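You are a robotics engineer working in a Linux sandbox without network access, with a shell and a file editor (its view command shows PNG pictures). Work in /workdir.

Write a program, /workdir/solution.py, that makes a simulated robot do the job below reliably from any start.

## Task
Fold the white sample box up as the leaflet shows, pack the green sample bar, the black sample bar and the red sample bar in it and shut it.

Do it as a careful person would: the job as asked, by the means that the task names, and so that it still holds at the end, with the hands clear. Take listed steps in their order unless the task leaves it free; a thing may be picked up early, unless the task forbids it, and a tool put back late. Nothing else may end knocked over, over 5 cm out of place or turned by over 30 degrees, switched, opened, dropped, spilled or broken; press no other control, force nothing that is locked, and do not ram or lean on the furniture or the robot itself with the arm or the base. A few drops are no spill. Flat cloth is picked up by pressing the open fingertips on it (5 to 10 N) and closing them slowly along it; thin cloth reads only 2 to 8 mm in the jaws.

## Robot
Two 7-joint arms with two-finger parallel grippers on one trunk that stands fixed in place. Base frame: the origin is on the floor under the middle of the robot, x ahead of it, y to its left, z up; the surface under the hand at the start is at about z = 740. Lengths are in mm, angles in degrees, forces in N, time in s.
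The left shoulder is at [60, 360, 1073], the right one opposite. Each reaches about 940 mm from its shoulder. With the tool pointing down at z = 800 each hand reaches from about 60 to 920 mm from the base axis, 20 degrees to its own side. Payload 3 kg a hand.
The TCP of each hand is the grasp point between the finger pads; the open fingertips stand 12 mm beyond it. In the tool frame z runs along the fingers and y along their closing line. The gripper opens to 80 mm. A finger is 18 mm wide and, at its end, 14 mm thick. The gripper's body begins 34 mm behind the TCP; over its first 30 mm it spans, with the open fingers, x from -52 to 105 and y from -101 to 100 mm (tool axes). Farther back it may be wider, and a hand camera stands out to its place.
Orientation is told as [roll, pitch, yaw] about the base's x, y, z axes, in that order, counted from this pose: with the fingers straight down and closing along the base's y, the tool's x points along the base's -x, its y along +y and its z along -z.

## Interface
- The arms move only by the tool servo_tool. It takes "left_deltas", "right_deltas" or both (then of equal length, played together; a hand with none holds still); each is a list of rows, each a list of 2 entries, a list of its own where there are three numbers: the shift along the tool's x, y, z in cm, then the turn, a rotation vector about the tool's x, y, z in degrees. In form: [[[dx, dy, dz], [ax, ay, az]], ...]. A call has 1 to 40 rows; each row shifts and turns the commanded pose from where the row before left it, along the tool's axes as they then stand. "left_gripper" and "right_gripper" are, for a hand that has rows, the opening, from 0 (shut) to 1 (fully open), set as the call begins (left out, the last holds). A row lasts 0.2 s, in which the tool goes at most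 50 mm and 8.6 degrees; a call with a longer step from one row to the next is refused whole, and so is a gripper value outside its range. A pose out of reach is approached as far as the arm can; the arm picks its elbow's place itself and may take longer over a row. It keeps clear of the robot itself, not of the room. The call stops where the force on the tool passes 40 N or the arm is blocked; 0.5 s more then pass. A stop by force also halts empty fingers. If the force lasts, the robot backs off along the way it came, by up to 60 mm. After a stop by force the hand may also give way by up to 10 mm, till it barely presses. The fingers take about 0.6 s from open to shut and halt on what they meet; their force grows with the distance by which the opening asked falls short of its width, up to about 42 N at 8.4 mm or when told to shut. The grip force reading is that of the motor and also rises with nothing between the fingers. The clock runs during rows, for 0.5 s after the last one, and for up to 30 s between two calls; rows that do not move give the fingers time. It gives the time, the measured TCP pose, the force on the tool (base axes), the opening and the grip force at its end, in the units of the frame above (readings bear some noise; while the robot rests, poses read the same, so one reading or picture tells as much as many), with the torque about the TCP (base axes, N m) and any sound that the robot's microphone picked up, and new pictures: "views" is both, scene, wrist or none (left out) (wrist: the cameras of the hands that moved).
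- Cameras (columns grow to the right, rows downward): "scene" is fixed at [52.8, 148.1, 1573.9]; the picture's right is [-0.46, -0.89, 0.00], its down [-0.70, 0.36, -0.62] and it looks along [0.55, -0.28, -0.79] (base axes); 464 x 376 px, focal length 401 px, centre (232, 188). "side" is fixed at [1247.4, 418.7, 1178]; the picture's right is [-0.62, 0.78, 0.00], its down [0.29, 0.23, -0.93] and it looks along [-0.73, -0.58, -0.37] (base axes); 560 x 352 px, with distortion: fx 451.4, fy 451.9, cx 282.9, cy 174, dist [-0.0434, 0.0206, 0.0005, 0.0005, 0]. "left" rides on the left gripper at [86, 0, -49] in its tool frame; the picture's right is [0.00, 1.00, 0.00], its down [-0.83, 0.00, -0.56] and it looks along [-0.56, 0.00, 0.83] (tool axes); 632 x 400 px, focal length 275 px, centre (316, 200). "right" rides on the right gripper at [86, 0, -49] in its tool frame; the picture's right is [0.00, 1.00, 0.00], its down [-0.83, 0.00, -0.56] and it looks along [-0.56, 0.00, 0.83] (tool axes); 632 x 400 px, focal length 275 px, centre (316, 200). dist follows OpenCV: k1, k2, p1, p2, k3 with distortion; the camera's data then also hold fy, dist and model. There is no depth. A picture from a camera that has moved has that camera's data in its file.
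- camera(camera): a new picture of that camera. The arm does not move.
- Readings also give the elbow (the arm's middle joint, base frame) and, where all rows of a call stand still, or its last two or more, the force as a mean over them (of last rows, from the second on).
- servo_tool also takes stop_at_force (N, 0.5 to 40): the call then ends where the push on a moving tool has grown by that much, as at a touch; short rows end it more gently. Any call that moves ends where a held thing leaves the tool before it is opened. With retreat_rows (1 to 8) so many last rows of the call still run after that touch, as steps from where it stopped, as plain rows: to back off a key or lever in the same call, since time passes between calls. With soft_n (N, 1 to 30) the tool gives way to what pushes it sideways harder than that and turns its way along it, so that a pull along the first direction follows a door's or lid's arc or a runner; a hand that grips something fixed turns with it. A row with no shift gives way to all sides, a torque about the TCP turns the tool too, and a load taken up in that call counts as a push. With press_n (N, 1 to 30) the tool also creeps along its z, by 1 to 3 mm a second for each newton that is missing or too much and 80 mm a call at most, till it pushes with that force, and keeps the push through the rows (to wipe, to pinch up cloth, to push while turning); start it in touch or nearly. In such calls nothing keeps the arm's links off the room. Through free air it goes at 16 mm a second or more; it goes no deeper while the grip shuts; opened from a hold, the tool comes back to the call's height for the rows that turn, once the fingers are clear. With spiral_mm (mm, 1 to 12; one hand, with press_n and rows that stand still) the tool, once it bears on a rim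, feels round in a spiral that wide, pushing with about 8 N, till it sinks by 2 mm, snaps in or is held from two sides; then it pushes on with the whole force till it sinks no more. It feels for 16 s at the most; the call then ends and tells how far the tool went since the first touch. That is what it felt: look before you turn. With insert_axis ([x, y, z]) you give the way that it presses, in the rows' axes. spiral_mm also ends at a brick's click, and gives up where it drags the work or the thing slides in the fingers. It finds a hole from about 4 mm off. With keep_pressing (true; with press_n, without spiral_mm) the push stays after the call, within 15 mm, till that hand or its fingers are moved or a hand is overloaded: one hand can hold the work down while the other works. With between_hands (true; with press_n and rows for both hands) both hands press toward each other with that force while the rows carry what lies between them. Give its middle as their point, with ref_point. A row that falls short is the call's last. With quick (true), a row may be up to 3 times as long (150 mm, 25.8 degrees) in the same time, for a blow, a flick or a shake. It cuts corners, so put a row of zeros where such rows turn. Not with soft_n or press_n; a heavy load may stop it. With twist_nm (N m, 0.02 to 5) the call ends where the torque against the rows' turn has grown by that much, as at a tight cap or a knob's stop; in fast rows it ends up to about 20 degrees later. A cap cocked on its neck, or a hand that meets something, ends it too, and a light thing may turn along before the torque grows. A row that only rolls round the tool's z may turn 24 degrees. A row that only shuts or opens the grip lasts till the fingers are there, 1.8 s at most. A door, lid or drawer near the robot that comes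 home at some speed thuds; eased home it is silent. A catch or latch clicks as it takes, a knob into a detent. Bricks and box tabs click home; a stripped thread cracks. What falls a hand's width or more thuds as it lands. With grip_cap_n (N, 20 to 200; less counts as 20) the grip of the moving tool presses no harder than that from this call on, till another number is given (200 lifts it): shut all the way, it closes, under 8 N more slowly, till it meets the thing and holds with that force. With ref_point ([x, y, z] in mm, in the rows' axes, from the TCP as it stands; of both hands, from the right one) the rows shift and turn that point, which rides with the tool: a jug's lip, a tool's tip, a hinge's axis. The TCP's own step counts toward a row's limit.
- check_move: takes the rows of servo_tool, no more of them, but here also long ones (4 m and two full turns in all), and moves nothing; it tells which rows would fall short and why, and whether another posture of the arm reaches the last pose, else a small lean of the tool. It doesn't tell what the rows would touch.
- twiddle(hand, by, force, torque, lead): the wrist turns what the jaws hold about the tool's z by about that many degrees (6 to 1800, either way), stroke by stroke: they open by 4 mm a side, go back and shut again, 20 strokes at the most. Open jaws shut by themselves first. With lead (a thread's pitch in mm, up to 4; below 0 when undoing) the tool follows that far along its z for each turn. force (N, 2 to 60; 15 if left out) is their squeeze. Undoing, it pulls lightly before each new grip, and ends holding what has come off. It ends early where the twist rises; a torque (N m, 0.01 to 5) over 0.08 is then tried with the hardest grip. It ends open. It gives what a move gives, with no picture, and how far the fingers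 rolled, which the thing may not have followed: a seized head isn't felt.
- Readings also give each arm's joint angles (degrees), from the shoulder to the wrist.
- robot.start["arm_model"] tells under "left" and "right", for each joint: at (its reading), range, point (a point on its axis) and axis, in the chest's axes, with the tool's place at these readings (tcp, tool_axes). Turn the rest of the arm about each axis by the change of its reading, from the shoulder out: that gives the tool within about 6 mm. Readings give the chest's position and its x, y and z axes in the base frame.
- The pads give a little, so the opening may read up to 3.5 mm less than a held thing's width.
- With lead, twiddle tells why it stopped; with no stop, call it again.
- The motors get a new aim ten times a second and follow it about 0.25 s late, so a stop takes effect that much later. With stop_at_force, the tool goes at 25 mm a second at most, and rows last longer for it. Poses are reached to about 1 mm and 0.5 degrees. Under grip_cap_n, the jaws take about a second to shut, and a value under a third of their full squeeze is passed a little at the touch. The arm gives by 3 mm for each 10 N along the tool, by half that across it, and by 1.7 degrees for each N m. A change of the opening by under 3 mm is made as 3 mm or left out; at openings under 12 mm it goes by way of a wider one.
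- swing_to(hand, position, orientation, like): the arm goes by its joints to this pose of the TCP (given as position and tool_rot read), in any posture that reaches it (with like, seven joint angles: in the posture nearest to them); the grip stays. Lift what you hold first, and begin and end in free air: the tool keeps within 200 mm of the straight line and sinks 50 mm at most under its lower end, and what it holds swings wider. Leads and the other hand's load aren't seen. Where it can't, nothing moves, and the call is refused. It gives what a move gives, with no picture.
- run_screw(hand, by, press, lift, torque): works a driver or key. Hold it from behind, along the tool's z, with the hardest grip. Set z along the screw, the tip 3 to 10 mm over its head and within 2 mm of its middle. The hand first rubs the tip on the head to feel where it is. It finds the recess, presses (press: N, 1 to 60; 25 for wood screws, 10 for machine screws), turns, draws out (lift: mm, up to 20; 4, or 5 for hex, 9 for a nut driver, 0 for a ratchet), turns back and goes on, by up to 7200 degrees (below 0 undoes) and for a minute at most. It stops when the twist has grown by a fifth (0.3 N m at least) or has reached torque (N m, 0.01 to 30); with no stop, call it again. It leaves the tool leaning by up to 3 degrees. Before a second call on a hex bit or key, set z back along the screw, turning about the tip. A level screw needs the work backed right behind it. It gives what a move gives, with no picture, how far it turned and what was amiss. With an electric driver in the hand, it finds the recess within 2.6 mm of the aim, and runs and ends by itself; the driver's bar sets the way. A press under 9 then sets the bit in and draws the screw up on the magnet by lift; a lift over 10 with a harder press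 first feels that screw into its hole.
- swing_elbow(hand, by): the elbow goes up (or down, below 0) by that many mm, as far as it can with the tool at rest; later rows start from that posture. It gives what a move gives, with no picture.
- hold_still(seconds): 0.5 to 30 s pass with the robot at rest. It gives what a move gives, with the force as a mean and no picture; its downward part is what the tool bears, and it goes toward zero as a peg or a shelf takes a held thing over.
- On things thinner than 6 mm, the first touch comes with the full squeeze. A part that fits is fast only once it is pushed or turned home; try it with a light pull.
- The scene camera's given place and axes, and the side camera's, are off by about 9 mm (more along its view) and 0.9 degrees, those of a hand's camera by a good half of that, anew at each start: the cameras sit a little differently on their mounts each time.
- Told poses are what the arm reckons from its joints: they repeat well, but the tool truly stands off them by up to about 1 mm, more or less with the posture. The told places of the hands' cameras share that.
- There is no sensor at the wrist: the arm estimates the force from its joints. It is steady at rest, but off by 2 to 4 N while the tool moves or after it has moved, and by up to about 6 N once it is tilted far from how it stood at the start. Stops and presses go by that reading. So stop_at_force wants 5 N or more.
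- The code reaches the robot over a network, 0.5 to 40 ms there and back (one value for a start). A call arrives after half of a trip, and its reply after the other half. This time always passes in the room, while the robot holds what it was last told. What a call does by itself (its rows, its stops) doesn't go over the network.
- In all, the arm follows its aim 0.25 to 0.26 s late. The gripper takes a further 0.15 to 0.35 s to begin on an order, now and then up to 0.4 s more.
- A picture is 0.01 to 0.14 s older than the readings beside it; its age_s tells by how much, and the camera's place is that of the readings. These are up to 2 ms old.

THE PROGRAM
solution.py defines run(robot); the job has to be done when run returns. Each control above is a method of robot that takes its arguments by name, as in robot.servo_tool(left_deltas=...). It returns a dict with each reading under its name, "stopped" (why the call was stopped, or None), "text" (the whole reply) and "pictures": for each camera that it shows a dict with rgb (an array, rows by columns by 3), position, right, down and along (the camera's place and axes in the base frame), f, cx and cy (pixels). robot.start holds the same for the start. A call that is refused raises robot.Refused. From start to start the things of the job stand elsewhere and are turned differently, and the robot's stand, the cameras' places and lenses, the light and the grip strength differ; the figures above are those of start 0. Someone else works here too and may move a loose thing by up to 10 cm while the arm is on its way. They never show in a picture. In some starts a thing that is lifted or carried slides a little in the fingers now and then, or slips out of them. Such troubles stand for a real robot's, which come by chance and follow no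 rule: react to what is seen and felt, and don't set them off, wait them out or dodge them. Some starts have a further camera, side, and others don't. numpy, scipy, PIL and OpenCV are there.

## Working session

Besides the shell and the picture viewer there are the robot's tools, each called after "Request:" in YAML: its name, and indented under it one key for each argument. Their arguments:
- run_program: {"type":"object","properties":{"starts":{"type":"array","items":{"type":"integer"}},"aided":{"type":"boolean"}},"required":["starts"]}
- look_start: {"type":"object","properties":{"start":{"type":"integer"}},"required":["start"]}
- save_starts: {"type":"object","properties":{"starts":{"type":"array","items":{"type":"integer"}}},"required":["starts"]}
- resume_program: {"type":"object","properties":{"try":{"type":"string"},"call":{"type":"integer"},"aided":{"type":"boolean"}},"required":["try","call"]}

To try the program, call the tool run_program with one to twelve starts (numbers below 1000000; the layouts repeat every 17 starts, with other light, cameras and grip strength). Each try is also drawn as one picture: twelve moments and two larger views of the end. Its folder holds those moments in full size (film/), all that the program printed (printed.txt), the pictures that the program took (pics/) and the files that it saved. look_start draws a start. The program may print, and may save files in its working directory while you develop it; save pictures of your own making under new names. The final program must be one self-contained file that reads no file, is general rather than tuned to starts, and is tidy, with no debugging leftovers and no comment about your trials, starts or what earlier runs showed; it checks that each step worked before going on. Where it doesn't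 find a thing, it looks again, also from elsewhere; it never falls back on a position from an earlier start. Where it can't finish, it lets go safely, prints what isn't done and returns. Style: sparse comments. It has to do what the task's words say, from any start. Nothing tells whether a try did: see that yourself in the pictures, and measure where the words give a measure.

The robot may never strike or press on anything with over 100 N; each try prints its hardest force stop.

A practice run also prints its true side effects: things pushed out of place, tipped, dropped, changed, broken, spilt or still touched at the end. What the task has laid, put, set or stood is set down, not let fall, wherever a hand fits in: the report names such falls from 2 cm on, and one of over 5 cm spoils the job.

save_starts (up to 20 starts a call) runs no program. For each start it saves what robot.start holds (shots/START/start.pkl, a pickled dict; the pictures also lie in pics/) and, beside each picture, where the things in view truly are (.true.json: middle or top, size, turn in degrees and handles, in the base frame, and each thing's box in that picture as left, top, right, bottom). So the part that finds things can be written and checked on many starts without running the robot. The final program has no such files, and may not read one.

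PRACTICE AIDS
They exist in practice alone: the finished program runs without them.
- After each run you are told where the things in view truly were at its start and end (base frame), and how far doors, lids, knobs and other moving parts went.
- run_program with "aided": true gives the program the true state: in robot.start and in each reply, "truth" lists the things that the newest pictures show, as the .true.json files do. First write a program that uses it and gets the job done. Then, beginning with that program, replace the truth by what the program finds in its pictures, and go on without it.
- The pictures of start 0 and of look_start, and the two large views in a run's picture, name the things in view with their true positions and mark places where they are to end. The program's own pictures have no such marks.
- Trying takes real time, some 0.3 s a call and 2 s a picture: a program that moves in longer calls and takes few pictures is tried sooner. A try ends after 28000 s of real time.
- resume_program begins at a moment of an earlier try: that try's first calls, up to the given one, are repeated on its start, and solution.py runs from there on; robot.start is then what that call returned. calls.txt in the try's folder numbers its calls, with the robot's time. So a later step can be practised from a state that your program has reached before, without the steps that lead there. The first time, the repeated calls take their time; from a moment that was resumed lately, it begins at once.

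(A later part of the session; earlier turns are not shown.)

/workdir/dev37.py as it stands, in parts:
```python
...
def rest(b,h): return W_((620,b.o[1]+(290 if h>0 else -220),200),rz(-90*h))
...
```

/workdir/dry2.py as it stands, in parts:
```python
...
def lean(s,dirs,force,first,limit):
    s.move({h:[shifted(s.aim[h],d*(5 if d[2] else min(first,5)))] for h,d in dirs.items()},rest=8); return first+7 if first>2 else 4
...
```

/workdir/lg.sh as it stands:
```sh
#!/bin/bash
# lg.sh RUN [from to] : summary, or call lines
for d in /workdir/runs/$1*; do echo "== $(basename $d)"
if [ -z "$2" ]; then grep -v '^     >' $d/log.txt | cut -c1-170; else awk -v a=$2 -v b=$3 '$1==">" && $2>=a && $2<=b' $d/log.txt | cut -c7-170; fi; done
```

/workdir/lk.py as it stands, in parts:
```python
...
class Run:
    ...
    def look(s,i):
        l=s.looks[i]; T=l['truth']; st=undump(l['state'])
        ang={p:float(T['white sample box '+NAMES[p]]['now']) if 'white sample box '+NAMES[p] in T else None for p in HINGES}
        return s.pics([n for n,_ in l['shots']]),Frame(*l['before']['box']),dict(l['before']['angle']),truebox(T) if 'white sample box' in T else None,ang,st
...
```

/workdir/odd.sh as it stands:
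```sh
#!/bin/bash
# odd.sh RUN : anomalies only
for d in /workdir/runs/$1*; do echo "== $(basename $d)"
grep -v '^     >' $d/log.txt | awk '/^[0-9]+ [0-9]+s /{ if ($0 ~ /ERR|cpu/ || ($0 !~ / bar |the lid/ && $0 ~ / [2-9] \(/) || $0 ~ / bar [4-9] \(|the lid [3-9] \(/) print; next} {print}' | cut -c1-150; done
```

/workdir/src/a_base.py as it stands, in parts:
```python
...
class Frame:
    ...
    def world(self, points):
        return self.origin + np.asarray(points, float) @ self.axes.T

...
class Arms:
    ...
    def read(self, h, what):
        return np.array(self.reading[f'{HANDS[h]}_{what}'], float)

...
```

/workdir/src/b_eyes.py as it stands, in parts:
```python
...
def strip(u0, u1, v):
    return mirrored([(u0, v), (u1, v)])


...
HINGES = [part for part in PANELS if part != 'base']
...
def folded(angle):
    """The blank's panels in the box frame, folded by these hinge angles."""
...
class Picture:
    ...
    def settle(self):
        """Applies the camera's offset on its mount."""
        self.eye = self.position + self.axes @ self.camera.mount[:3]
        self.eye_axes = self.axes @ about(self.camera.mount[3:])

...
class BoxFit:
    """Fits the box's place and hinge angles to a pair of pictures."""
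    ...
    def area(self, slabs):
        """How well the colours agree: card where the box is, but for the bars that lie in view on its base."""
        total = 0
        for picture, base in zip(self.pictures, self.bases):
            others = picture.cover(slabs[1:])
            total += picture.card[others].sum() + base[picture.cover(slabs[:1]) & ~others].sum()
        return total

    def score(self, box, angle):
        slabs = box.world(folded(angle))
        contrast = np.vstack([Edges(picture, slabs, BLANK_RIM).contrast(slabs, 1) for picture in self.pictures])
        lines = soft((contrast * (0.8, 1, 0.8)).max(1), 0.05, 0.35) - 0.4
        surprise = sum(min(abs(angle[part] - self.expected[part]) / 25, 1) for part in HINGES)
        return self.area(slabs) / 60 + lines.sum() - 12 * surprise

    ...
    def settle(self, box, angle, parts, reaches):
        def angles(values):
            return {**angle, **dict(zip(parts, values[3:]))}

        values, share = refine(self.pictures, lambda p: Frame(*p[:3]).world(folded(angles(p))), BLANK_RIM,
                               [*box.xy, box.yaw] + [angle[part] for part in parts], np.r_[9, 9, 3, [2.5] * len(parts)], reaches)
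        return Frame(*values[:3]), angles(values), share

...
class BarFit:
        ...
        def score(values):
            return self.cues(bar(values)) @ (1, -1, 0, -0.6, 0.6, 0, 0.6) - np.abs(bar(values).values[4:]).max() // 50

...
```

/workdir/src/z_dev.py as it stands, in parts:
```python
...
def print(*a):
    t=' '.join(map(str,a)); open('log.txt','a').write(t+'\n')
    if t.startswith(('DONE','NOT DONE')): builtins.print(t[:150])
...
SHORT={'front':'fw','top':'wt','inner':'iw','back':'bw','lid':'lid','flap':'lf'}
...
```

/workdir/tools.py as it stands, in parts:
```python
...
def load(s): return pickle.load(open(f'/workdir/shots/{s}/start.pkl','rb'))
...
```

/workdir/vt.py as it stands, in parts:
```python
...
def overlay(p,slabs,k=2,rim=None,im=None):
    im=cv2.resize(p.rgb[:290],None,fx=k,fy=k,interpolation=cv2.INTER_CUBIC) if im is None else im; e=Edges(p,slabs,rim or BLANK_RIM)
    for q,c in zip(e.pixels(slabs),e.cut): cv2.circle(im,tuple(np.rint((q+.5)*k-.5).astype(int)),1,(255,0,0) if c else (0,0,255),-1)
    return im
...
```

Request:
run_program:
  starts: [3,12,15,16]
  aided: true

```text
start 3: the program ran to its end; ended at 568 s after 218 calls; force stops 2, the hardest at 52 N; side effects: none; picture: runs/043_start3/film.png
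truly, at the start (base frame, mm): white sample box middle [585.0, -228.0, 741.0], turned 55.0 degrees; green sample bar middle [790.0, -53.0, 749.0], turned -70.0 degrees; white sample box inside top [583.0, -227.0, 743.0], turned 55.0 degrees; black sample bar middle [812.0, -158.0, 749.0], turned 30.0 degrees; red sample bar middle [776.0, -380.0, 749.0], turned 96.0 degrees; sample box leaflet middle [499.0, -542.0, 873.0], turned 178.0 degrees; white sample box left side middle [517.0, -325.0, 741.0], turned to 0.0 degrees (shut 90.0, open 0.0); white sample box left front ear middle [599.0, -382.0, 741.0], turned to -0.0 degrees (shut 90.0, open 0.0); white sample box left back ear middle [437.0, -269.0, 741.0], turned to 0.0 degrees (shut 90.0, open 0.0); white sample box left lid wing middle [364.0, -206.0, 741.0], turned to 0.0 degrees (shut 90.0, open 0.0); white sample box right lid wing middle [487.0, -28.0, 741.0], turned to 0.0 degrees (shut 90.0, open 0.0); white sample box front wall middle [665.0, -284.0, 741.0], turned to -0.0 degrees (shut 90.0, open 0.0); white sample box back wall middle [504.0, -172.0, 741.0], turned to -0.0 degrees (shut 90.0, open 0.0); white sample box wall top middle [686.0, -299.0, 741.0], turned to -0.0 degrees (shut 90.0, open 0.0); white sample box inner wall middle [706.0, -312.0, 741.0], turned to 0.0 degrees (shut 90.0, open 0.0); white sample box right back ear middle [572.0, -76.0, 741.0], turned to 0.0 degrees (shut 90.0, open 0.0)
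truly, at the end (base frame, mm): white sample box middle [622.0, 383.0, 52.0], turned -120.0 degrees; green sample bar middle [790.0, -53.0, 749.0], turned -70.0 degrees; black sample bar middle [812.0, -158.0, 749.0], turned 30.0 degrees; red sample bar middle [776.0, -380.0, 749.0], turned 96.0 degrees; sample box leaflet middle [499.0, -542.0, 873.0], turned 178.0 degrees
truly, parts that move: white sample box left side turns from 90 (shut) to 0 (open) degrees: 0 at the start, 0 to 135.2 on the way, 78.8 at the end; white sample box left front ear turns from 90 (shut) to 0 (open) degrees: -0 at the start, -1.8 to 138 on the way, 78.4 at the end; white sample box left back ear turns from 90 (shut) to 0 (open) degrees: 0 at the start, -1.8 to 137.2 on the way, 78.7 at the end; white sample box left lid wing turns from 90 (shut) to 0 (open) degrees: 0 at the start, 0 to 0.1 on the way, 0.1 at the end; white sample box right lid wing turns from 90 (shut) to 0 (open) degrees: 0 at the start, 0 to 0.1 on the way, 0.1 at the end; white sample box front wall turns from 90 (shut) to 0 (open) degrees: -0 at the start, -1.2 to 90.5 on the way, 4.5 at the end; white sample box back wall turns from 90 (shut) to 0 (open) degrees: -0 at the start, -0.7 to 0.5 on the way, 0.1 at the end; white sample box wall top turns from 90 (shut) to 0 (open) degrees: -0 at the start, -0 to 97.5 on the way, 19.1 at the end
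NOT DONE locking the tabs the box is lost from sight

start 12: the program ran to its end; ended at 908 s after 393 calls; force stops 0; side effects: none; picture: runs/043_start12/film.png
truly, at the start (base frame, mm): white sample box middle [559.0, -104.0, 741.0], turned 89.0 degrees; green sample bar middle [775.0, -4.0, 749.0], turned 137.0 degrees; white sample box inside top [557.0, -104.0, 743.0], turned 89.0 degrees; black sample bar middle [821.0, -178.0, 749.0], turned -106.0 degrees; red sample bar middle [827.0, -312.0, 749.0], turned 0.0 degrees; sample box leaflet middle [519.0, -410.0, 873.0], turned 178.0 degrees; white sample box left back ear middle [459.0, -220.0, 741.0], turned to 0.0 degrees (shut 90.0, open 0.0); white sample box left side middle [557.0, -222.0, 741.0], turned to 0.0 degrees (shut 90.0, open 0.0); white sample box left lid wing middle [363.0, -209.0, 741.0], turned to 0.0 degrees (shut 90.0, open 0.0); white sample box left front ear middle [657.0, -224.0, 741.0], turned to -0.0 degrees (shut 90.0, open 0.0); white sample box right side middle [561.0, 14.0, 741.0], turned to 0.0 degrees (shut 90.0, open 0.0); white sample box back wall middle [460.0, -102.0, 741.0], turned to -0.0 degrees (shut 90.0, open 0.0); white sample box right back ear middle [463.0, 15.0, 741.0], turned to 0.0 degrees (shut 90.0, open 0.0); white sample box right front ear middle [661.0, 12.0, 741.0], turned to -0.0 degrees (shut 90.0, open 0.0); white sample box lid middle [367.0, -101.0, 741.0], turned to 0.0 degrees (shut 90.0, open 0.0); white sample box front wall middle [657.0, -106.0, 741.0], turned to -0.0 degrees (shut 90.0, open 0.0)
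truly, at the end (base frame, mm): white sample box middle [554.0, -41.0, 741.0], turned 90.0 degrees; green sample bar middle [551.0, 19.0, 752.0], turned 90.0 degrees; white sample box inside top [552.0, -41.0, 743.0], turned 90.0 degrees; black sample bar middle [552.0, -103.0, 752.0], turned -90.0 degrees; red sample bar middle [550.0, -41.0, 752.0], turned 89.0 degrees; white sample box left lid wing middle [551.0, -133.0, 765.0], turned to 87.4 degrees (shut 90.0, open 0.0); white sample box right lid wing middle [552.0, 52.0, 765.0], turned to 87.4 degrees (shut 90.0, open 0.0); white sample box left side middle [553.0, -137.0, 763.0], turned to 89.5 degrees (shut 90.0, open 0.0); white sample box right side middle [555.0, 56.0, 763.0], turned to 89.4 degrees (shut 90.0, open 0.0); white sample box left back ear middle [481.0, -112.0, 763.0], turned to 91.4 degrees (shut 90.0, open 0.0); white sample box right back ear middle [482.0, 32.0, 763.0], turned to 90.7 degrees (shut 90.0, open 0.0); white sample box lid middle [550.0, -41.0, 781.0], turned to 92.3 degrees (shut 90.0, open 0.0); white sample box back wall middle [478.0, -40.0, 763.0], turned to 90.6 degrees (shut 90.0, open 0.0); white sample box left front ear middle [627.0, -111.0, 763.0], turned to 89.5 degrees (shut 90.0, open 0.0); white sample box right front ear middle [628.0, 28.0, 763.0], turned to 89.5 degrees (shut 90.0, open 0.0); white sample box wall top middle [628.0, -41.0, 785.0], turned to 79.2 degrees (shut 90.0, open 0.0)
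truly, parts that move: white sample box left back ear turns from 90 (shut) to 0 (open) degrees: 0 at the start, -1.5 to 156.8 on the way, 91.4 at the end; white sample box left side turns from 90 (shut) to 0 (open) degrees: 0 at the start, 0 to 135 on the way, 89.5 at the end; white sample box left lid wing turns from 90 (shut) to 0 (open) degrees: 0 at the start, 0 to 90.8 on the way, 87.4 at the end; white sample box left front ear turns from 90 (shut) to 0 (open) degrees: -0 at the start, -1.5 to 139.2 on the way, 89.5 at the end; white sample box right side turns from 90 (shut) to 0 (open) degrees: 0 at the start, -1.2 to 133.6 on the way, 89.4 at the end; white sample box back wall turns from 90 (shut) to 0 (open) degrees: -0 at the start, -0.5 to 90.6 on the way, 90.6 at the end; white sample box right back ear turns from 90 (shut) to 0 (open) degrees: 0 at the start, 0 to 155.3 on the way, 90.7 at the end; white sample box right front ear turns from 90 (shut) to 0 (open) degrees: -0 at the start, -0 to 139.5 on the way, 89.5 at the end
NOT DONE shutting the lid it did not work after several tries

start 15: the program ran to its end; ended at 482 s after 219 calls; force stops 0; side effects: none; picture: runs/043_start15/film.png
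truly, at the start (base frame, mm): white sample box middle [530.0, -104.0, 741.0], turned 55.0 degrees; green sample bar middle [810.0, 39.0, 749.0], turned 118.0 degrees; white sample box inside top [529.0, -103.0, 743.0], turned 55.0 degrees; black sample bar middle [827.0, -74.0, 749.0], turned 168.0 degrees; red sample bar middle [796.0, -228.0, 749.0], turned -15.0 degrees; white sample box left side middle [462.0, -201.0, 741.0], turned to 0.0 degrees (shut 90.0, open 0.0); white sample box left front ear middle [544.0, -258.0, 741.0], turned to -0.0 degrees (shut 90.0, open 0.0); sample box leaflet middle [639.0, -397.0, 873.0], turned 180.0 degrees; white sample box right back ear middle [519.0, 48.0, 741.0], turned to 0.0 degrees (shut 90.0, open 0.0); white sample box left back ear middle [383.0, -144.0, 741.0], turned to 0.0 degrees (shut 90.0, open 0.0); white sample box right lid wing middle [434.0, 96.0, 741.0], turned to 0.0 degrees (shut 90.0, open 0.0); white sample box right side middle [598.0, -8.0, 741.0], turned to 0.0 degrees (shut 90.0, open 0.0); white sample box front wall middle [611.0, -161.0, 741.0], turned to -0.0 degrees (shut 90.0, open 0.0); white sample box wall top middle [631.0, -175.0, 741.0], turned to -0.0 degrees (shut 90.0, open 0.0); white sample box inner wall middle [651.0, -189.0, 741.0], turned to 0.0 degrees (shut 90.0, open 0.0); white sample box back wall middle [450.0, -47.0, 741.0], turned to -0.0 degrees (shut 90.0, open 0.0)
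truly, at the end (base frame, mm): white sample box middle [486.0, 1.0, 742.0], turned 89.0 degrees; green sample bar middle [810.0, 39.0, 749.0], turned 118.0 degrees; white sample box inside top [485.0, 1.0, 743.0], turned 89.0 degrees; black sample bar middle [827.0, -74.0, 749.0], turned 168.0 degrees; red sample bar middle [796.0, -228.0, 749.0], turned -15.0 degrees; white sample box right back ear middle [410.0, 79.0, 767.0], turned to 78.0 degrees (shut 90.0, open 0.0); white sample box left back ear middle [407.0, -75.0, 767.0], turned to 78.0 degrees (shut 90.0, open 0.0); white sample box left side middle [485.0, -100.0, 763.0], turned to 78.9 degrees (shut 90.0, open 0.0); white sample box right side middle [488.0, 101.0, 763.0], turned to 78.5 degrees (shut 90.0, open 0.0); white sample box left front ear middle [563.0, -75.0, 768.0], turned to 79.9 degrees (shut 90.0, open 0.0); white sample box right front ear middle [566.0, 74.0, 768.0], turned to 79.5 degrees (shut 90.0, open 0.0); white sample box inner wall middle [580.0, -1.0, 799.0], turned to 20.2 degrees (shut 90.0, open 0.0); white sample box back wall middle [388.0, 2.0, 742.0], turned to 0.0 degrees (shut 90.0, open 0.0); white sample box wall top middle [591.0, -1.0, 777.0], turned to 51.6 degrees (shut 90.0, open 0.0); white sample box right lid wing middle [294.0, 112.0, 742.0], turned to 0.1 degrees (shut 90.0, open 0.0); white sample box left lid wing middle [291.0, -104.0, 742.0], turned to 0.1 degrees (shut 90.0, open 0.0)
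truly, parts that move: white sample box left side turns from 90 (shut) to 0 (open) degrees: 0 at the start, 0 to 135 on the way, 78.9 at the end; white sample box left front ear turns from 90 (shut) to 0 (open) degrees: -0 at the start, -1.6 to 137.9 on the way, 79.9 at the end; white sample box right back ear turns from 90 (shut) to 0 (open) degrees: 0 at the start, -0.4 to 135.4 on the way, 78 at the end; white sample box left back ear turns from 90 (shut) to 0 (open) degrees: 0 at the start, -1.6 to 135 on the way, 78 at the end; white sample box right lid wing turns from 90 (shut) to 0 (open) degrees: 0 at the start, 0 to 0.1 on the way, 0.1 at the end; white sample box right side turns from 90 (shut) to 0 (open) degrees: 0 at the start, -0.2 to 134.3 on the way, 78.5 at the end; white sample box front wall turns from 90 (shut) to 0 (open) degrees: -0 at the start, -0.3 to 90.6 on the way, 48.3 at the end; white sample box wall top turns from 90 (shut) to 0 (open) degrees: -0 at the start, -0.1 to 93.5 on the way, 51.6 at the end
NOT DONE rolling over the front wall it did not work after several tries

start 16: the program ran to its end; ended at 651 s after 304 calls; force stops 5, the hardest at 58 N; side effects: none; picture: runs/043_start16/film.png
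truly, at the start (base frame, mm): white sample box middle [564.0, -153.0, 741.0], turned 74.0 degrees; green sample bar middle [813.0, 100.0, 749.0], turned -174.0 degrees; white sample box inside top [562.0, -153.0, 743.0], turned 74.0 degrees; black sample bar middle [791.0, -93.0, 749.0], turned -171.0 degrees; red sample bar middle [770.0, -251.0, 749.0], turned -24.0 degrees; white sample box right back ear middle [502.0, -13.0, 741.0], turned to 0.0 degrees (shut 90.0, open 0.0); sample box leaflet middle [617.0, -417.0, 873.0], turned 179.0 degrees; white sample box right lid wing middle [406.0, 4.0, 741.0], turned to 0.0 degrees (shut 90.0, open 0.0); white sample box left side middle [532.0, -267.0, 741.0], turned to 0.0 degrees (shut 90.0, open 0.0); white sample box right side middle [596.0, -40.0, 741.0], turned to 0.0 degrees (shut 90.0, open 0.0); white sample box left back ear middle [438.0, -240.0, 741.0], turned to 0.0 degrees (shut 90.0, open 0.0); white sample box left front ear middle [628.0, -294.0, 741.0], turned to -0.0 degrees (shut 90.0, open 0.0); white sample box back wall middle [469.0, -127.0, 741.0], turned to -0.0 degrees (shut 90.0, open 0.0); white sample box lid middle [380.0, -101.0, 741.0], turned to 0.0 degrees (shut 90.0, open 0.0); white sample box front wall middle [658.0, -180.0, 741.0], turned to -0.0 degrees (shut 90.0, open 0.0); white sample box left lid wing middle [348.0, -205.0, 741.0], turned to 0.0 degrees (shut 90.0, open 0.0)
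truly, at the end (base frame, mm): white sample box middle [581.0, 54.0, 742.0], turned 90.0 degrees; green sample bar middle [813.0, 100.0, 749.0], turned -174.0 degrees; white sample box inside top [579.0, 54.0, 743.0], turned 90.0 degrees; black sample bar middle [791.0, -93.0, 749.0], turned -171.0 degrees; red sample bar middle [770.0, -251.0, 749.0], turned -24.0 degrees; white sample box left side middle [582.0, -43.0, 763.0], turned to 88.6 degrees (shut 90.0, open 0.0); white sample box left back ear middle [509.0, -19.0, 763.0], turned to 91.7 degrees (shut 90.0, open 0.0); white sample box right side middle [580.0, 151.0, 763.0], turned to 88.6 degrees (shut 90.0, open 0.0); white sample box right back ear middle [508.0, 127.0, 763.0], turned to 90.9 degrees (shut 90.0, open 0.0); white sample box wall top middle [654.0, 55.0, 785.0], turned to 80.9 degrees (shut 90.0, open 0.0); white sample box inner wall middle [651.0, 55.0, 764.0], turned to 98.0 degrees (shut 90.0, open 0.0); white sample box back wall middle [483.0, 54.0, 742.0], turned to -0.0 degrees (shut 90.0, open 0.0); white sample box left lid wing middle [388.0, -55.0, 742.0], turned to 0.1 degrees (shut 90.0, open 0.0); white sample box front wall middle [658.0, 55.0, 763.0], turned to 89.4 degrees (shut 90.0, open 0.0); white sample box right lid wing middle [386.0, 161.0, 742.0], turned to 0.0 degrees (shut 90.0, open 0.0); white sample box lid middle [390.0, 53.0, 742.0], turned to 0.0 degrees (shut 90.0, open 0.0)
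truly, parts that move: white sample box right back ear turns from 90 (shut) to 0 (open) degrees: 0 at the start, -1 to 155.1 on the way, 90.9 at the end; white sample box right lid wing turns from 90 (shut) to 0 (open) degrees: 0 at the start, 0 to 0 on the way, 0 at the end; white sample box left side turns from 90 (shut) to 0 (open) degrees: 0 at the start, 0 to 132.8 on the way, 88.6 at the end; white sample box right side turns from 90 (shut) to 0 (open) degrees: 0 at the start, -0.5 to 134.7 on the way, 88.6 at the end; white sample box left back ear turns from 90 (shut) to 0 (open) degrees: 0 at the start, 0 to 156.5 on the way, 91.7 at the end; white sample box left front ear turns from 90 (shut) to 0 (open) degrees: -0 at the start, -0 to 139.6 on the way, 89.5 at the end; white sample box back wall turns from 90 (shut) to 0 (open) degrees: -0 at the start, -1 to 0.4 on the way, -0 at the end; white sample box lid turns from 90 (shut) to 0 (open) degrees: 0 at the start, 0 to 0.2 on the way, 0 at the end
NOT DONE folding up the flap it did not work after several tries
```

```bash
cd /workdir; ./lg.sh 043_start3; ./lg.sh 043_start15
```

```text
== 043_start3
   bar error 13 black [-4. -1.  0. -2.] [812.0, -158.0, 749.0] 0
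16 23s survey 0 (585,-228,-35)   
25 42s up a side 0 (515,-113,-8)   
33 57s up a side 0 (502,-101,-3) lf=3  
51 100s up a side 1 (503,-102,-3) s+=77  cpu8
67 146s up a side 1 (505,-101,-3) s-=79  
80 185s in an ear 1 (506,-101,-3) be+=78 ERR s+-8 
93 226s in an ear 1 (506,-101,-3) be-=80  cpu9
   ! 96 stopped in row 3 (right hand): the force on the tool passed its limit 
      left [627.  -2. 864.] [ 41.  36. -10. 100.  14.  44.  20.] [ 0. -0. -0.] [ 1. -2. -0.]
      right [ 306. -113.  756.] [  24.   24.   31.  155.   73.   -8. -109.] [ 0. -1.  1.] [ 1. -2.  1.]
turning in an ear: stopped in row 3 (right hand): the force on the tool passed its limit at 52 N (the readings are from after the stop); the commanded pose is now the mea
105 253s in an ear 1 (507,-101,-3)   
   ! 108 stopped in row 3 (right hand): the force on the tool passed its limit 
      left [314. -71. 757.] [ 50.  29.  10. 139.  15.   4. -49.] [ 0. -0.  0.] [ 3. -0. -1.]
      right [ 538. -109.  757.] [ 25.  32.   3. 129.  26.  15. -84.] [-1.  1. -1.] [-1. -3.  1.]
turning in an ear: stopped in row 3 (right hand): the force on the tool passed its limit at 40 N (the readings are from after the stop); the commanded pose is now the mea
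117 270s in an ear 1 (507,-101,-3)   
125 284s in an ear 1 (502,-95,-1)   
137 318s in an ear 2 (501,-95,-1) fe+=81  cpu8
149 357s in an ear 1 (501,-96,-1) fe-=80  cpu8
190 435s the front wall 1 (505,-96,-1) fw=41 wt=51 iw=60 s+=82 s-=82 ERR wt+22 iw+40 fe++19 fe-+6 cpu11
NOT DONE locking the tabs the box is lost from sight
== 043_start15
17 23s survey 0 (530,-104,-35)   
27 42s up a side 0 (505,-8,-7)   
36 58s up a side 0 (501,4,-1) lf=4  
55 102s up a side 1 (502,3,-2) s+=78  cpu8
70 147s up a side 1 (504,4,-1) s-=79  cpu8
84 189s in an ear 1 (504,4,-1) be+=78  
97 230s in an ear 1 (505,4,-1) be-=78  
110 269s in an ear 1 (505,4,-1) fe+=80  cpu9
122 308s in an ear 1 (505,4,-1) fe-=80  cpu8
   ! 143 stopped in row 4 (left hand): the held thing left the tool; the comman
rolling over the front wall: stopped in row 4 (left hand): the held thing left the tool; the commanded pose is now the measured one
152 369s the front wall 1 (499,4,-0) fw=88 wt=52 iw=20 ERR wt-53 iw-19 
rolling over the front wall: the edge was missed
174 407s the front wall 2 (495,3,-1)  ERR wt-54 iw-22 
rolling over the front wall: the edge was missed
197 446s the front wall 3 (491,2,-1) fw=91 ERR wt-53 iw-20 
rolling over the front wall: the edge was missed
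219 482s the front wall 4 (486,1,-1)  ERR wt-49 iw-23 
NOT DONE rolling over the front wall it did not work after several tries
```

```bash
cd /workdir && ./odd.sh 043_start12; ./odd.sh 043_start16
```

```text
== 043_start12
45 85s up a side 1 (506,-48,1) s+=78 ERR s+-6 
62 130s up a side 1 (507,-47,1) s-=79  cpu8
76 172s in an ear 1 (508,-47,1) be+=79  cpu8
90 214s in an ear 1 (508,-47,2) be-=79  cpu16
102 261s in an ear 1 (508,-47,1) fe+=80  cpu9
114 301s in an ear 1 (508,-48,2) fe-=81  cpu9
   leaflets [(array([ 733., -319.]), -2, np.float64(0.99)), (array([ 933., -391.]), 0, np.float64(1.0))] (array([ 733., -321.]), -2)
357 819s the lid 1 (553,-41,-0) bw=91 lid=76 w+=87 w-=87 ERR lf+7 
364 837s the lid 2 (554,-41,-0) lid=92 lf=108 ERR lid-23 
371 853s the lid 3 (554,-41,-0)  ERR lid-22 
   ! 373 stopped in row 2 (right hand): the force on the tool changed by as muc
378 871s the lid 4 (554,-41,-0)  ERR lid-22 
386 890s the lid 5 (554,-41,-0)  ERR lid-23 
   ! 388 stopped in row 2 (right hand): the force on the tool changed by as muc
393 908s the lid 6 (554,-41,-0)  ERR lid-22 
NOT DONE shutting the lid it did not work after several tries
== 043_start16
   bar error 13 black [-4.  0.  0.  0.] [791.0, -93.0, 749.0] 0
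49 98s up a side 1 (503,53,-1) s+=78  cpu8
81 191s in an ear 1 (505,54,-0) be+=79  cpu8
107 275s in an ear 1 (506,54,-0) s+=75 fe+=81  cpu9
   ! 110 stopped in row 3 (left hand): the force on the tool passed its limit a
      left [306.  77. 756.] [ 31.  23.  24. 157.  44.  -6. -81.] [1. 1. 0.] [-0.  2.  0.]
      right [620. -52. 863.] [ 37.  31.  -9. 109.  13.  40.  20.] [-0.  2.  1.] [-2.  2.  0.]
turning in an ear: stopped in row 3 (left hand): the force on the tool passed its limit at 40 N (the readings are from after the stop); the commanded 
132 340s in an ear 2 (506,55,-0) s-=74 fe-=81  
   ! 145 stopped in row 2 (right hand): the force on the tool passed its limit 
      left [686.  69. 753.] [ 30.  51.  -6.  90.   7.  38. -69.] [-0.  1. -0.] [ 0.  1. -0.]
      right [461.  41. 759.] [ 53.  36. -13. 125. -60.   3.  53.] [-2.  2.  6.] [-1.  2.  0.]
rolling over the front wall: stopped in row 2 (right hand): the force on the tool passed its limit at 40 N (the readings are from after the stop); the
196 454s the front wall 2 (505,56,0) fw=89 wt=82 iw=97 s+=89 fe+=90 s-=89 fe-=90  
   ! 242 stopped in row 2 (left hand): the force on the tool passed its limit a
      left [262.  69. 753.] [ 52.  20.   0. 160. -12.   0. -25.] [0. 2. 1.] [-2.  1. -1.]
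      right [412.  10. 759.] [  71.   33.  -25.  130.   84.   33. -166.] [-1.  0.  6.] [-3.  0.  0.]
folding up the flap: stopped in row 2 (left hand): the force on the tool passed its limit at 58 N (the readings are from after the stop); the commande
   ! 262 stopped in row 3 (left hand): the force on the tool passed its limit a
      left [268.  73. 752.] [ 49.  20.   0. 160. -19.   1. -22.] [ 1. -0.  1.] [0. 3. 0.]
      right [412.   8. 759.] [  55.   30.   -8.  130.   77.   26. -164.] [ 0. -0.  4.] [-2.  2.  1.]
folding up the flap: stopped in row 3 (left hand): the force on the tool passed its limit at 45 N (the readings are from after the stop); the commande
272 595s up the flap 2 (581,56,0)   
folding up the flap: out of reach
284 619s up the flap 3 (580,55,0)   
   ! 294 stopped in row 3 (left hand): the force on the tool passed its limit a
      left [266.  68. 752.] [ 48.  20.   2. 159. -24.   1. -17.] [0. 1. 1.] [-0.  1.  1.]
      right [415.   8. 759.] [   5.   37.   37.  137.   23.    4. -128.] [-2.  1.  6.] [-3.  1.  1.]
folding up the flap: stopped in row 3 (left hand): the force on the tool passed its limit at 40 N (the readings are from after the stop); the commande
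304 651s up the flap 4 (581,54,0)   
NOT DONE folding up the flap it did not work after several tries
```

```bash
cd /workdir && cat > jl.sh <<'E'
#!/bin/bash
# jl.sh RUNDIR a b : calls with joints
python - "$@" <<'P'
import sys
d,a,b=sys.argv[1],int(sys.argv[2]),int(sys.argv[3]); hand=sys.argv[4] if len(sys.argv)>4 else 'LR'
J={}
for l in open(f'/workdir/runs/{d}/joints.txt'):
    n,w,q=eval(l); J[n]=q
for l in open(f'/workdir/runs/{d}/log.txt'):
    t=l.split()
    if t and t[0]=='>' and a<=int(t[1])<=b:
        s=' '.join(t[1:]); head,rest=s.split(' L[',1); L,R=rest.split(' R[',1)
        print(head,*[f'{k}[{x} q{[round(v) for v in q]}'.replace('.','').replace(',','').replace('[ ','[') for k,x,q in zip('LR',(L,R),J[int(t[1])]) if k in hand])
P
E
chmod +x jl.sh; ./jl.sh 043_start16 108 110 L; echo; ./jl.sh 043_start16 138 145; echo; ./jl.sh 043_start16 233 242; echo; ./jl.sh 043_start3 94 96 R; ./jl.sh 043_start3 106 108;  sed -n 1,12p runs/043_start16/calls.txt | cut -c1-200; python - <<'E'
from tools import load
m=load(0)['arm_model']['left']
print([ (j['range']) for j in m['joints']] if 'joints' in m else m)
E
```

```text
108 hold_down L[-200 45 105] F[0 2 -0] g0 q[41 -5 8 166 26 14 -66]
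109 hold_down L[-200 20 10] F[0 1 -1] g0 q[32 21 23 157 44 -5 -81]

138 lift_edge L[188 15 45] F[1 1 1] g0 q[30 48 -6 89 6 44 -69] R[-41 -13 6] F[-3 -4 22] g0 q[54 36 -14 125 -60 2 54]
139 lift_edge L[187 16 3] F[-0 0 1] g0 q[29 52 -5 88 6 41 -69] R[-41 -13 6] F[-2 -4 22] g0 q[54 36 -14 125 -60 3 54]
140 lift_edge L[187 16 0] F[-4 1 5] g0 q[29 52 -5 88 6 40 -69] R[-41 -13 6] F[-2 -4 21] g0 q[54 36 -14 125 -60 2 54]
141 lift_edge L[184 16 0] F[4 2 5] g0 q[29 52 -5 89 6 39 -69] R[-41 -12 6] F[-2 -4 22] g0 q[54 36 -14 125 -60 2 54]
142 lift_edge L[182 16 0] F[5 2 5] g0 q[29 52 -5 90 6 39 -69] R[-41 -13 6] F[-2 -4 21] g0 q[54 36 -14 125 -60 2 54]
143 lift_edge L[181 16 0] F[6 1 4] g0 q[29 51 -5 90 6 39 -69] R[-41 -13 6] F[-2 -4 22] g0 q[54 36 -14 125 -60 2 54]
144 lift_edge L[181 16 0] F[9 1 3] g0 q[29 51 -5 90 6 39 -68] R[-41 -13 6] F[-2 -4 22] g0 q[54 36 -14 125 -60 2 54]

234 hold_down L[-319 15 94] F[-0 1 0] g0 q[46 -3 10 165 1 18 -35] R[-170 -67 104] F[0 0 2] g0 q[38 12 5 141 55 26 -147]
235 hold_down L[-319 15 94] F[-0 0 1] g0 q[46 -3 10 165 2 18 -36] R[-170 -41 13] F[-2 1 1] g0 q[52 29 -5 131 75 24 -163]
236 hold_down L[-319 15 94] F[-0 1 1] g0 q[46 -3 10 165 2 18 -36] R[-169 -41 7] F[-3 -0 11] g0 q[64 32 -17 130 81 30 -166]
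237 hold_down L[-319 15 94] F[-0 1 1] g0 q[46 -3 10 165 2 18 -36] R[-169 -41 7] F[-5 -1 19] g0 q[71 33 -25 130 84 33 -166]
238 hold_down L[-319 15 94] F[-0 1 1] g0 q[46 -3 10 165 2 18 -36] R[-169 -41 6] F[-6 -2 23] g0 q[71 33 -25 130 84 33 -166]
239 lift_edge L[-319 15 44] F[1 1 1] g0 q[47 9 7 163 -8 8 -29] R[-169 -41 6] F[-6 -1 24] g0 q[71 33 -25 130 84 33 -166]
240 lift_edge L[-319 15 4] F[1 2 2] g0 q[52 19 0 161 -12 1 -25] R[-169 -41 6] F[-6 -2 23] g0 q[71 33 -24 130 84 33 -166]
241 lift_edge L[-319 15 0] F[0 4 7] g0 q[52 20 0 160 -12 0 -25] R[-169 -41 6] F[-6 -2 23] g0 q[71 33 -24 130 84 33 -166]

94 hold_down R[-201 -46 104] F[-1 -1 -1] g0 q[39 -9 7 171 27 13 -67]
95 hold_down R[-200 -21 8] F[-2 -0 -0] g0 q[26 22 29 156 73 -7 -108]
106 drag L[-195 19 70] F[3 1 1] g0 q[52 18 8 142 15 12 -47] R[30 -3 70] F[-3 0 -1] g0 q[29 23 0 132 23 22 -81]
107 drag L[-195 19 9] F[1 -0 0] g0 q[50 29 10 139 15 4 -49] R[29 -4 8] F[-1 -0 1] g0 q[26 32 3 129 26 16 -84]
1 1.2 s servo_tool
2 4.5 s servo_tool
3 4.6 s camera
4 4.6 s camera
5 8.5 s servo_tool
6 8.5 s camera
7 8.6 s camera
8 14.2 s servo_tool
9 14.2 s camera
10 14.3 s camera
11 17.2 s servo_tool
12 17.3 s camera
{'at': [16.95, 9.96, 3.12, 108.1, -0.6, 61.96, 20.43], 'range': [[-164.0, 164.0], [-99.0, 99.0], [-164.0, 164.0], [6.0, 174.0], [-164.0, 164.0], [-33.0, 179.0], [-209.0, 119.0]], 'point': [[60.0, 360.0, 0.0], [60.0, 360.0, 0.0], [112.3, 344.1, 311.2], [188.6, 316.1, 297.0], [543.1, 185.8, 189.2], [543.1, 185.8, 189.2], [625.6, 155.3, 82.2]], 'axis': [[0.0, 0.0, -1.0], [0.2915, 0.9566, 0.0], [-0.1655, 0.0504, -0.9849], [0.3424, 0.9395, -0.0094], [-0.8277, 0.3064, 0.4702], [0.347, 0.9379, -0.0002], [0.0002, 0.0002, 1.0]], 'slides': [False, False, False, False, False, False, False], 'tcp': [625.6, 155.2, -17.8], 'tool_axes':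 [[-1.0, -0.0021, 0.0002], [-0.0021, 1.0, -0.0002], [-0.0002, -0.0002, -1.0]]}
```

```bash
cd /workdir && python - <<'E'
import glob,re,numpy as np,collections
rows=[]
for d in sorted(glob.glob('runs/0[34]*')):
    try: J={eval(l)[0]:eval(l)[2] for l in open(d+'/joints.txt')}
    except FileNotFoundError: continue
    L=open(d+'/log.txt').read().splitlines()
    for i,l in enumerate(L):
        if 'passed its limit' in l and l.startswith('   !'):
            h='left' if 'left hand' in l else 'right'
            x=[m for m in L[i+1:i+3] if m.split()[0]==h][0]; nx=[m for m in L[i+1:i+6] if m.startswith('     >')][0]
            print(d[5:],l.split()[1],nx.split()[2],x.strip()[:80])
        if l.startswith('     >'):
            n=int(l.split()[1]); m=re.findall(r'([LR])\[([^\]]*)\] F\[([^\]]*)\]',l)
            for k,(a,p,f) in enumerate(m):
                p=np.array(p.split(),float); f=np.array(f.split(),float)
                if p[2]<12 and np.linalg.norm(f)>6: rows.append((J[n][k][5],J[n][k][4],l.split()[2]))
c=collections.Counter((int(r[0]//5*5)) for r in rows); print(sorted(c.items()))
E
```

```text
041_start12 46 lift_edge right [ 539. -210.  752.] [ 26.  30.  -7. 134.  12.  17.  10.] [ 0. -3.  3.] [6.
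041_start9 20 slide_box right [326. -54. 757.] [ 41.  24.  15. 150.  58.  -0. -96.] [-2. -1.  3.] [ 2. -
041_start9 253 lift_edge right [ 376. -142.  753.] [ 37.  21.  -1. 156.   5.   3.  32.] [-1. -1.  2.] [ 2
043_start16 110 hold_down left [306.  77. 756.] [ 31.  23.  24. 157.  44.  -6. -81.] [1. 1. 0.] [-0.  2.  
043_start16 145 fold_front right [461.  41. 759.] [ 53.  36. -13. 125. -60.   3.  53.] [-2.  2.  6.] [-1.  
043_start16 242 lift_edge left [262.  69. 753.] [ 52.  20.   0. 160. -12.   0. -25.] [0. 2. 1.] [-2.  1. -
043_start16 262 lift_edge left [268.  73. 752.] [ 49.  20.   0. 160. -19.   1. -22.] [ 1. -0.  1.] [0. 3. 
043_start16 294 lift_edge left [266.  68. 752.] [ 48.  20.   2. 159. -24.   1. -17.] [0. 1. 1.] [-0.  1.  
043_start3 96 hold_down right [ 306. -113.  756.] [  24.   24.   31.  155.   73.   -8. -109.] [ 0. -1.  
043_start3 108 drag right [ 538. -109.  757.] [ 25.  32.   3. 129.  26.  15. -84.] [-1.  1. -1.] [-1
[(-10, 40), (-5, 85), (0, 141), (5, 173), (10, 92), (15, 49), (20, 49), (25, 34), (30, 45), (35, 163), (40, 41), (45, 8), (50, 5)]
```

```bash
cd /workdir && ./jl.sh 043_start15 131 145 L | cut -c1-90; echo; ./jl.sh 043_start3 157 206 L | sed 's/ q\[.*//' ; echo; ./jl.sh 043_start12 124 150 L | sed 's/ q\[.*//'
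```

```text
131 lift_edge L[183 15 0] F[7 2 6] g0 q[30 55 -2 82 2 42 -64]
132 lift_edge L[181 15 1] F[7 1 5] g0 q[30 55 -2 83 2 42 -64]
133 lift_edge L[180 15 1] F[10 2 6] g0 q[30 55 -2 83 2 42 -64]
134 lift_edge L[180 15 1] F[13 0 5] g0 q[30 55 -2 83 2 42 -64]
135 fold_front L[117 17 69] F[5 3 -0] g0 q[33 38 -1 102 1 40 -61]
136 fold_front L[119 15 67] F[4 3 1] g38 q[31 41 0 97 3 47 -63]
137 fold_front L[60 15 43] F[1 1 10] g39 q[27 46 4 90 10 67 -67]
138 fold_front L[60 15 47] F[0 -1 1] g44 q[25 53 5 78 12 81 -67]
139 fold_front L[60 15 48] F[-0 0 3] g45 q[25 53 5 78 12 81 -67]
140 fold_front L[60 15 45] F[-1 1 7] g41 q[27 46 4 90 10 67 -66]
141 fold_front L[60 15 39] F[-0 0 7] g37 q[30 41 3 100 7 52 -65]
142 fold_front L[62 15 35] F[-2 2 9] g34 q[33 38 0 108 4 38 -61]
143 fold_front L[63 15 29] F[1 -1 4] g29 q[35 37 -1 112 2 31 -59]
144 let_go L[63 15 29] F[1 -1 3] g39 q[35 37 -1 112 2 31 -59]
145 let_go L[64 15 77] F[0 0 1] g39 q[35 31 -1 113 2 36 -58]

157 lift_edge L[183 16 1] F[4 1 3] g0
158 lift_edge L[181 15 1] F[5 2 3] g0
159 lift_edge L[180 15 1] F[8 0 4] g0
160 lift_edge L[180 16 1] F[13 1 3] g0
161 fold_front L[119 16 70] F[5 2 1] g0
162 fold_front L[120 16 69] F[3 2 2] g38
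163 fold_front L[62 15 44] F[-1 1 8] g39
164 fold_front L[62 15 49] F[1 0 3] g44
165 fold_front L[63 15 49] F[1 0 3] g44
166 fold_front L[61 14 46] F[-0 -0 6] g40
167 fold_front L[62 14 41] F[-1 -1 6] g37
168 fold_front L[64 14 39] F[-1 2 11] g33
169 fold_front L[65 14 31] F[-1 -2 6] g28
170 fold_front L[67 14 21] F[1 -0 5] g26
171 fold_front L[68 14 12] F[3 0 6] g26
172 fold_front L[69 15 10] F[2 0 4] g19
173 fold_front L[71 15 11] F[2 0 3] g13
174 fold_front L[72 15 11] F[-0 1 3] g12
175 fold_front L[74 15 10] F[-1 2 4] g9
176 seat_tabs L[75 14 12] F[0 -0 -1] g30
177 seat_tabs L[75 14 12] F[0 -0 -1] g9
178 seat_tabs L[76 14 12] F[-1 2 10] g9
179 seat_tabs L[75 14 10] F[1 -1 -1] g34
180 seat_tabs L[75 15 60] F[1 -0 -1] g34
181 seat_tabs L[64 15 54] F[1 -0 0] g0
182 seat_tabs L[64 14 48] F[0 1 4] g0
183 seat_tabs L[64 14 47] F[1 0 6] g0
184 seat_tabs L[64 14 46] F[-2 2 13] g0
185 seat_tabs L[65 14 46] F[-3 3 16] g0
186 seat_tabs L[63 15 110] F[-0 -1 0] g0
187 view L[-52 134 279] F[0 1 -1] g0
188 straighten L[-52 134 279] F[2 1 -1] g0
191 lock_tabs L[74 15 59] F[1 -0 0] g40
192 lock_tabs L[73 16 13] F[1 -0 0] g40
193 seat_tabs L[74 15 12] F[1 -1 0] g30
194 seat_tabs L[75 14 15] F[1 0 4] g6
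195 seat_tabs L[75 15 7] F[2 -0 2] g3
196 seat_tabs L[75 15 10] F[-0 1 0] g34
197 seat_tabs L[74 15 60] F[2 -0 -0] g34
198 seat_tabs L[63 15 55] F[1 0 0] g2
199 seat_tabs L[62 15 46] F[0 -1 2] g2
200 seat_tabs L[63 15 44] F[1 -1 0] g2
201 seat_tabs L[62 15 42] F[0 1 2] g2
202 seat_tabs L[62 15 39] F[1 1 1] g2
203 seat_tabs L[63 15 39] F[0 1 7] g2
204 seat_tabs L[63 15 38] F[1 2 10] g2
205 seat_tabs L[62 16 110] F[1 -1 -1] g2
206 view L[-51 135 280] F[1 -0 -1] g2

124 lift_edge L[180 15 0] F[8 -0 5] g0
125 lift_edge L[178 16 -0] F[12 -0 4] g0
126 lift_edge L[178 16 -0] F[12 1 4] g0
127 fold_front L[117 16 70] F[4 4 2] g0
128 fold_front L[119 16 68] F[3 1 2] g38
129 fold_front L[61 15 44] F[-0 3 9] g39
130 fold_front L[61 15 49] F[0 0 3] g44
131 fold_front L[61 15 49] F[-1 1 4] g44
132 fold_front L[60 15 45] F[-0 -1 4] g40
133 fold_front L[61 15 40] F[2 1 8] g36
134 fold_front L[62 15 36] F[-1 1 10] g34
135 fold_front L[65 14 32] F[0 1 11] g30
136 fold_front L[66 14 21] F[-0 1 6] g26
137 fold_front L[66 15 10] F[2 1 5] g26
138 fold_front L[67 15 10] F[2 2 4] g20
139 fold_front L[70 15 10] F[2 1 4] g14
140 fold_front L[71 15 10] F[-1 2 6] g12
141 fold_front L[73 15 10] F[-1 1 3] g9
142 seat_tabs L[74 15 12] F[0 0 -2] g30
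143 seat_tabs L[74 15 12] F[-0 1 -2] g9
144 seat_tabs L[75 14 11] F[-0 3 11] g9
145 seat_tabs L[74 15 9] F[1 -0 0] g34
146 seat_tabs L[74 15 59] F[3 -0 -1] g34
147 seat_tabs L[63 15 54] F[1 -1 -1] g0
148 seat_tabs L[63 15 47] F[3 1 2] g0
149 seat_tabs L[63 15 46] F[3 1 4] g0
150 seat_tabs L[63 15 45] F[1 3 11] g0
```

```bash
cd /workdir && ls runs/043_start3/pics | tail -30 | tr '\n' ' '; ls runs/043_start3/film; sed -n '168,200p' runs/043_start3/calls.txt | tr '\n' ';'
```

```text
153_right.json 153_right.png 166_left.json 166_left.png 167_right.json 167_right.png 180_left.json 180_left.png 181_right.json 181_right.png 224_left.json 224_left.png 225_right.json 225_right.png 243_left.json 243_left.png 244_right.json 244_right.png 247_left.json 247_left.png 248_right.json 248_right.png 250_left.json 250_left.png 251_right.json 251_right.png 254_left.json 254_left.png 255_right.json 255_right.png 00_0s.png
01_28s.png
02_47s.png
03_75s.png
04_112s.png
05_142s.png
06_178s.png
07_238s.png
08_278s.png
09_352s.png
10_414s.png
11_568s.png
168 403.2 s servo_tool;169 404.5 s servo_tool;170 406.0 s servo_tool;171 407.5 s servo_tool;172 409.9 s servo_tool;173 411.8 s servo_tool;174 413.8 s servo_tool;175 415.7 s servo_tool;176 416.8 s servo_tool;177 419.1 s servo_tool;178 421.2 s servo_tool;179 422.6 s servo_tool;180 423.5 s servo_tool;181 424.8 s servo_tool;182 426.1 s servo_tool;183 427.2 s servo_tool;184 428.3 s servo_tool;185 429.5 s servo_tool;186 430.4 s servo_tool;187 433.2 s servo_tool;188 434.8 s swing_to;189 434.8 s camera;190 434.9 s camera;191 449.0 s servo_tool;192 451.3 s servo_tool;193 452.9 s servo_tool;194 455.2 s servo_tool;195 457.3 s servo_tool;196 458.6 s servo_tool;197 459.5 s servo_tool;198 460.9 s servo_tool;199 462.2 s servo_tool;200 463.3 s servo_tool;
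```

```bash
cd /workdir && cat > sh.py <<'E'
"python sh.py out cols file... : sheet of pictures (wrist pictures cut to 290 rows)"
import sys,cv2,numpy as np
out,cols,*fs=sys.argv[1:]; cols=int(cols); ims=[]
for f in fs:
    im=cv2.imread(f if f.startswith('/') else '/workdir/runs/'+f)
    if im.shape[1]==632: im=im[:290]
    ims.append(im)
H=max(i.shape[0] for i in ims); W=max(i.shape[1] for i in ims)
ims=[np.pad(i,((0,H-i.shape[0]),(0,W-i.shape[1]),(0,0))) for i in ims]; ims+=[ims[0]*0]*(-len(ims)%cols)
cv2.imwrite('/workdir/v/'+out+'.png',np.vstack([np.hstack(ims[i:i+cols]) for i in range(0,len(ims),cols)]))
E
ls runs/043_start15/pics/*.png | tail -10 | tr '\n' ' '; python sh.py a 2 043_start3/pics/224_left.png 043_start3/pics/225_right.png 043_start3/pics/243_left.png 043_start3/pics/244_right.png $(ls runs/043_start15/pics/*.png | tail -8 | head -2 | cut -c6-)
```

```text
runs/043_start15/pics/153_left.png runs/043_start15/pics/154_right.png runs/043_start15/pics/186_left.png runs/043_start15/pics/187_right.png runs/043_start15/pics/210_left.png runs/043_start15/pics/211_right.png runs/043_start15/pics/235_left.png runs/043_start15/pics/236_right.png runs/043_start15/pics/258_left.png runs/043_start15/pics/259_right.png 
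```

View /workdir/v/a.png

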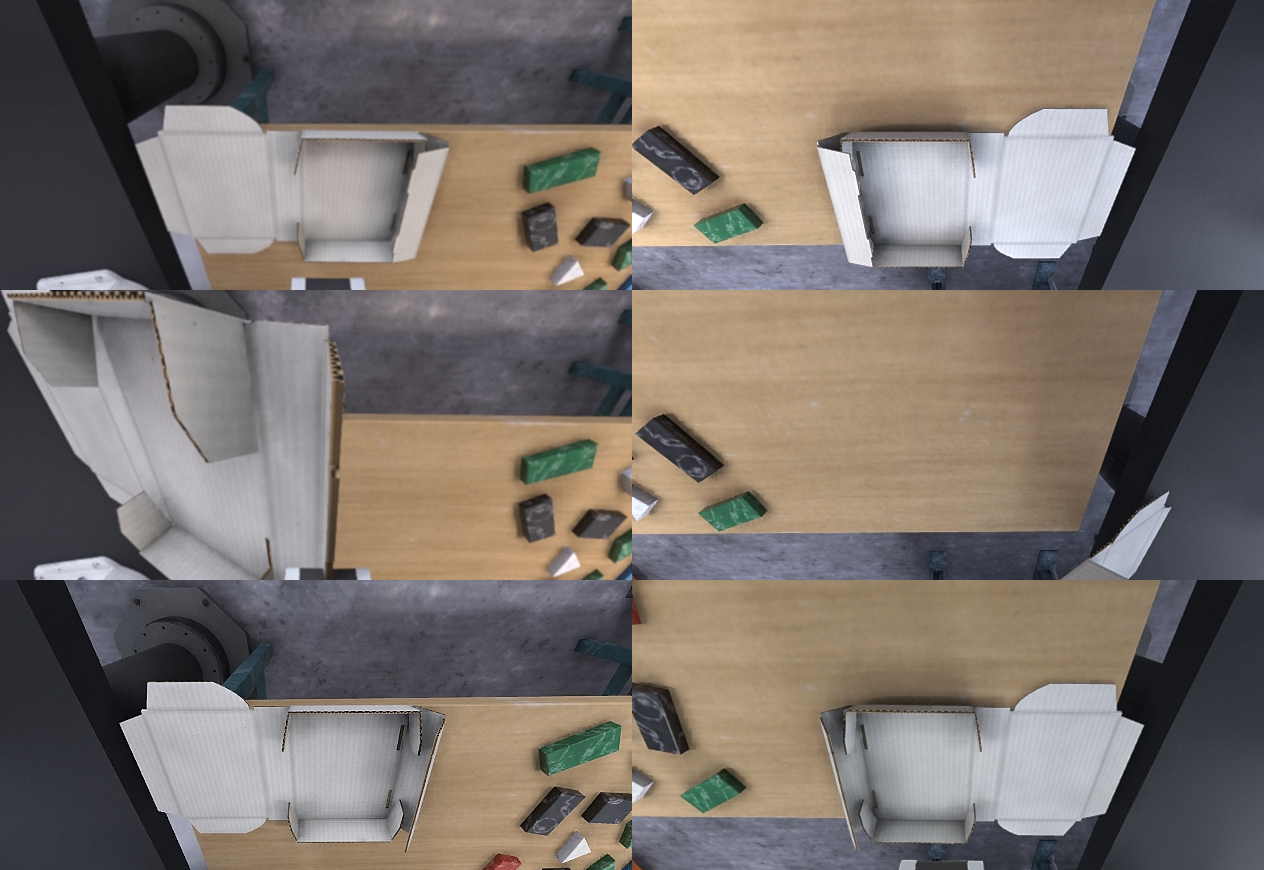

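```bash
cd /workdir
cat > t8.py <<'E'
from lk import *
r=Run('043_start12'); E=r.E
P,box,exp,tb,ang,st=r.look(len(r.looks)-5)
ang={p:(exp[p] if a is None else a) for p,a in ang.items()}; print({SHORT[p]:(round(exp[p]),round(ang[p]),round(st['angle'][p])) for p in HINGES})
F=BoxFit(P,list(st['bars'].values()),exp)
for nm,b,a in (('true',tb,ang),('read',st['box'],st['angle'])):
    s=b.world(folded(a)); print(nm,F.score(b,a),F.area(s)/60,F.settle(b,a,[],(3,2))[2])
im=np.vstack([np.hstack([overlay(p,b.world(folded(a)),3)[300:870,600:1400] for p in P]) for b,a in ((tb,ang),(st['box'],st['angle']))])
cv2.imwrite('v/a.png',im[...,::-1])
E
python t8.py
```

```text
{'fw': (90, 90, 90), 'wt': (81, 79, 81), 'iw': (98, 98, 98), 'bw': (88, 91, 88), 'lid': (90, 92, 70), 'lf': (108, 108, 108), 's+': (89, 89, 89), 'fe+': (90, 90, 90), 'be+': (91, 91, 91), 'w+': (88, 87, 88), 's-': (89, 90, 89), 'fe-': (90, 90, 90), 'be-': (91, 92, 91), 'w-': (88, 87, 88)}
true 686.2650471354874 455.3592 0.835214446952596
read 691.1247967060463 440.72018 0.8427672955974843
```

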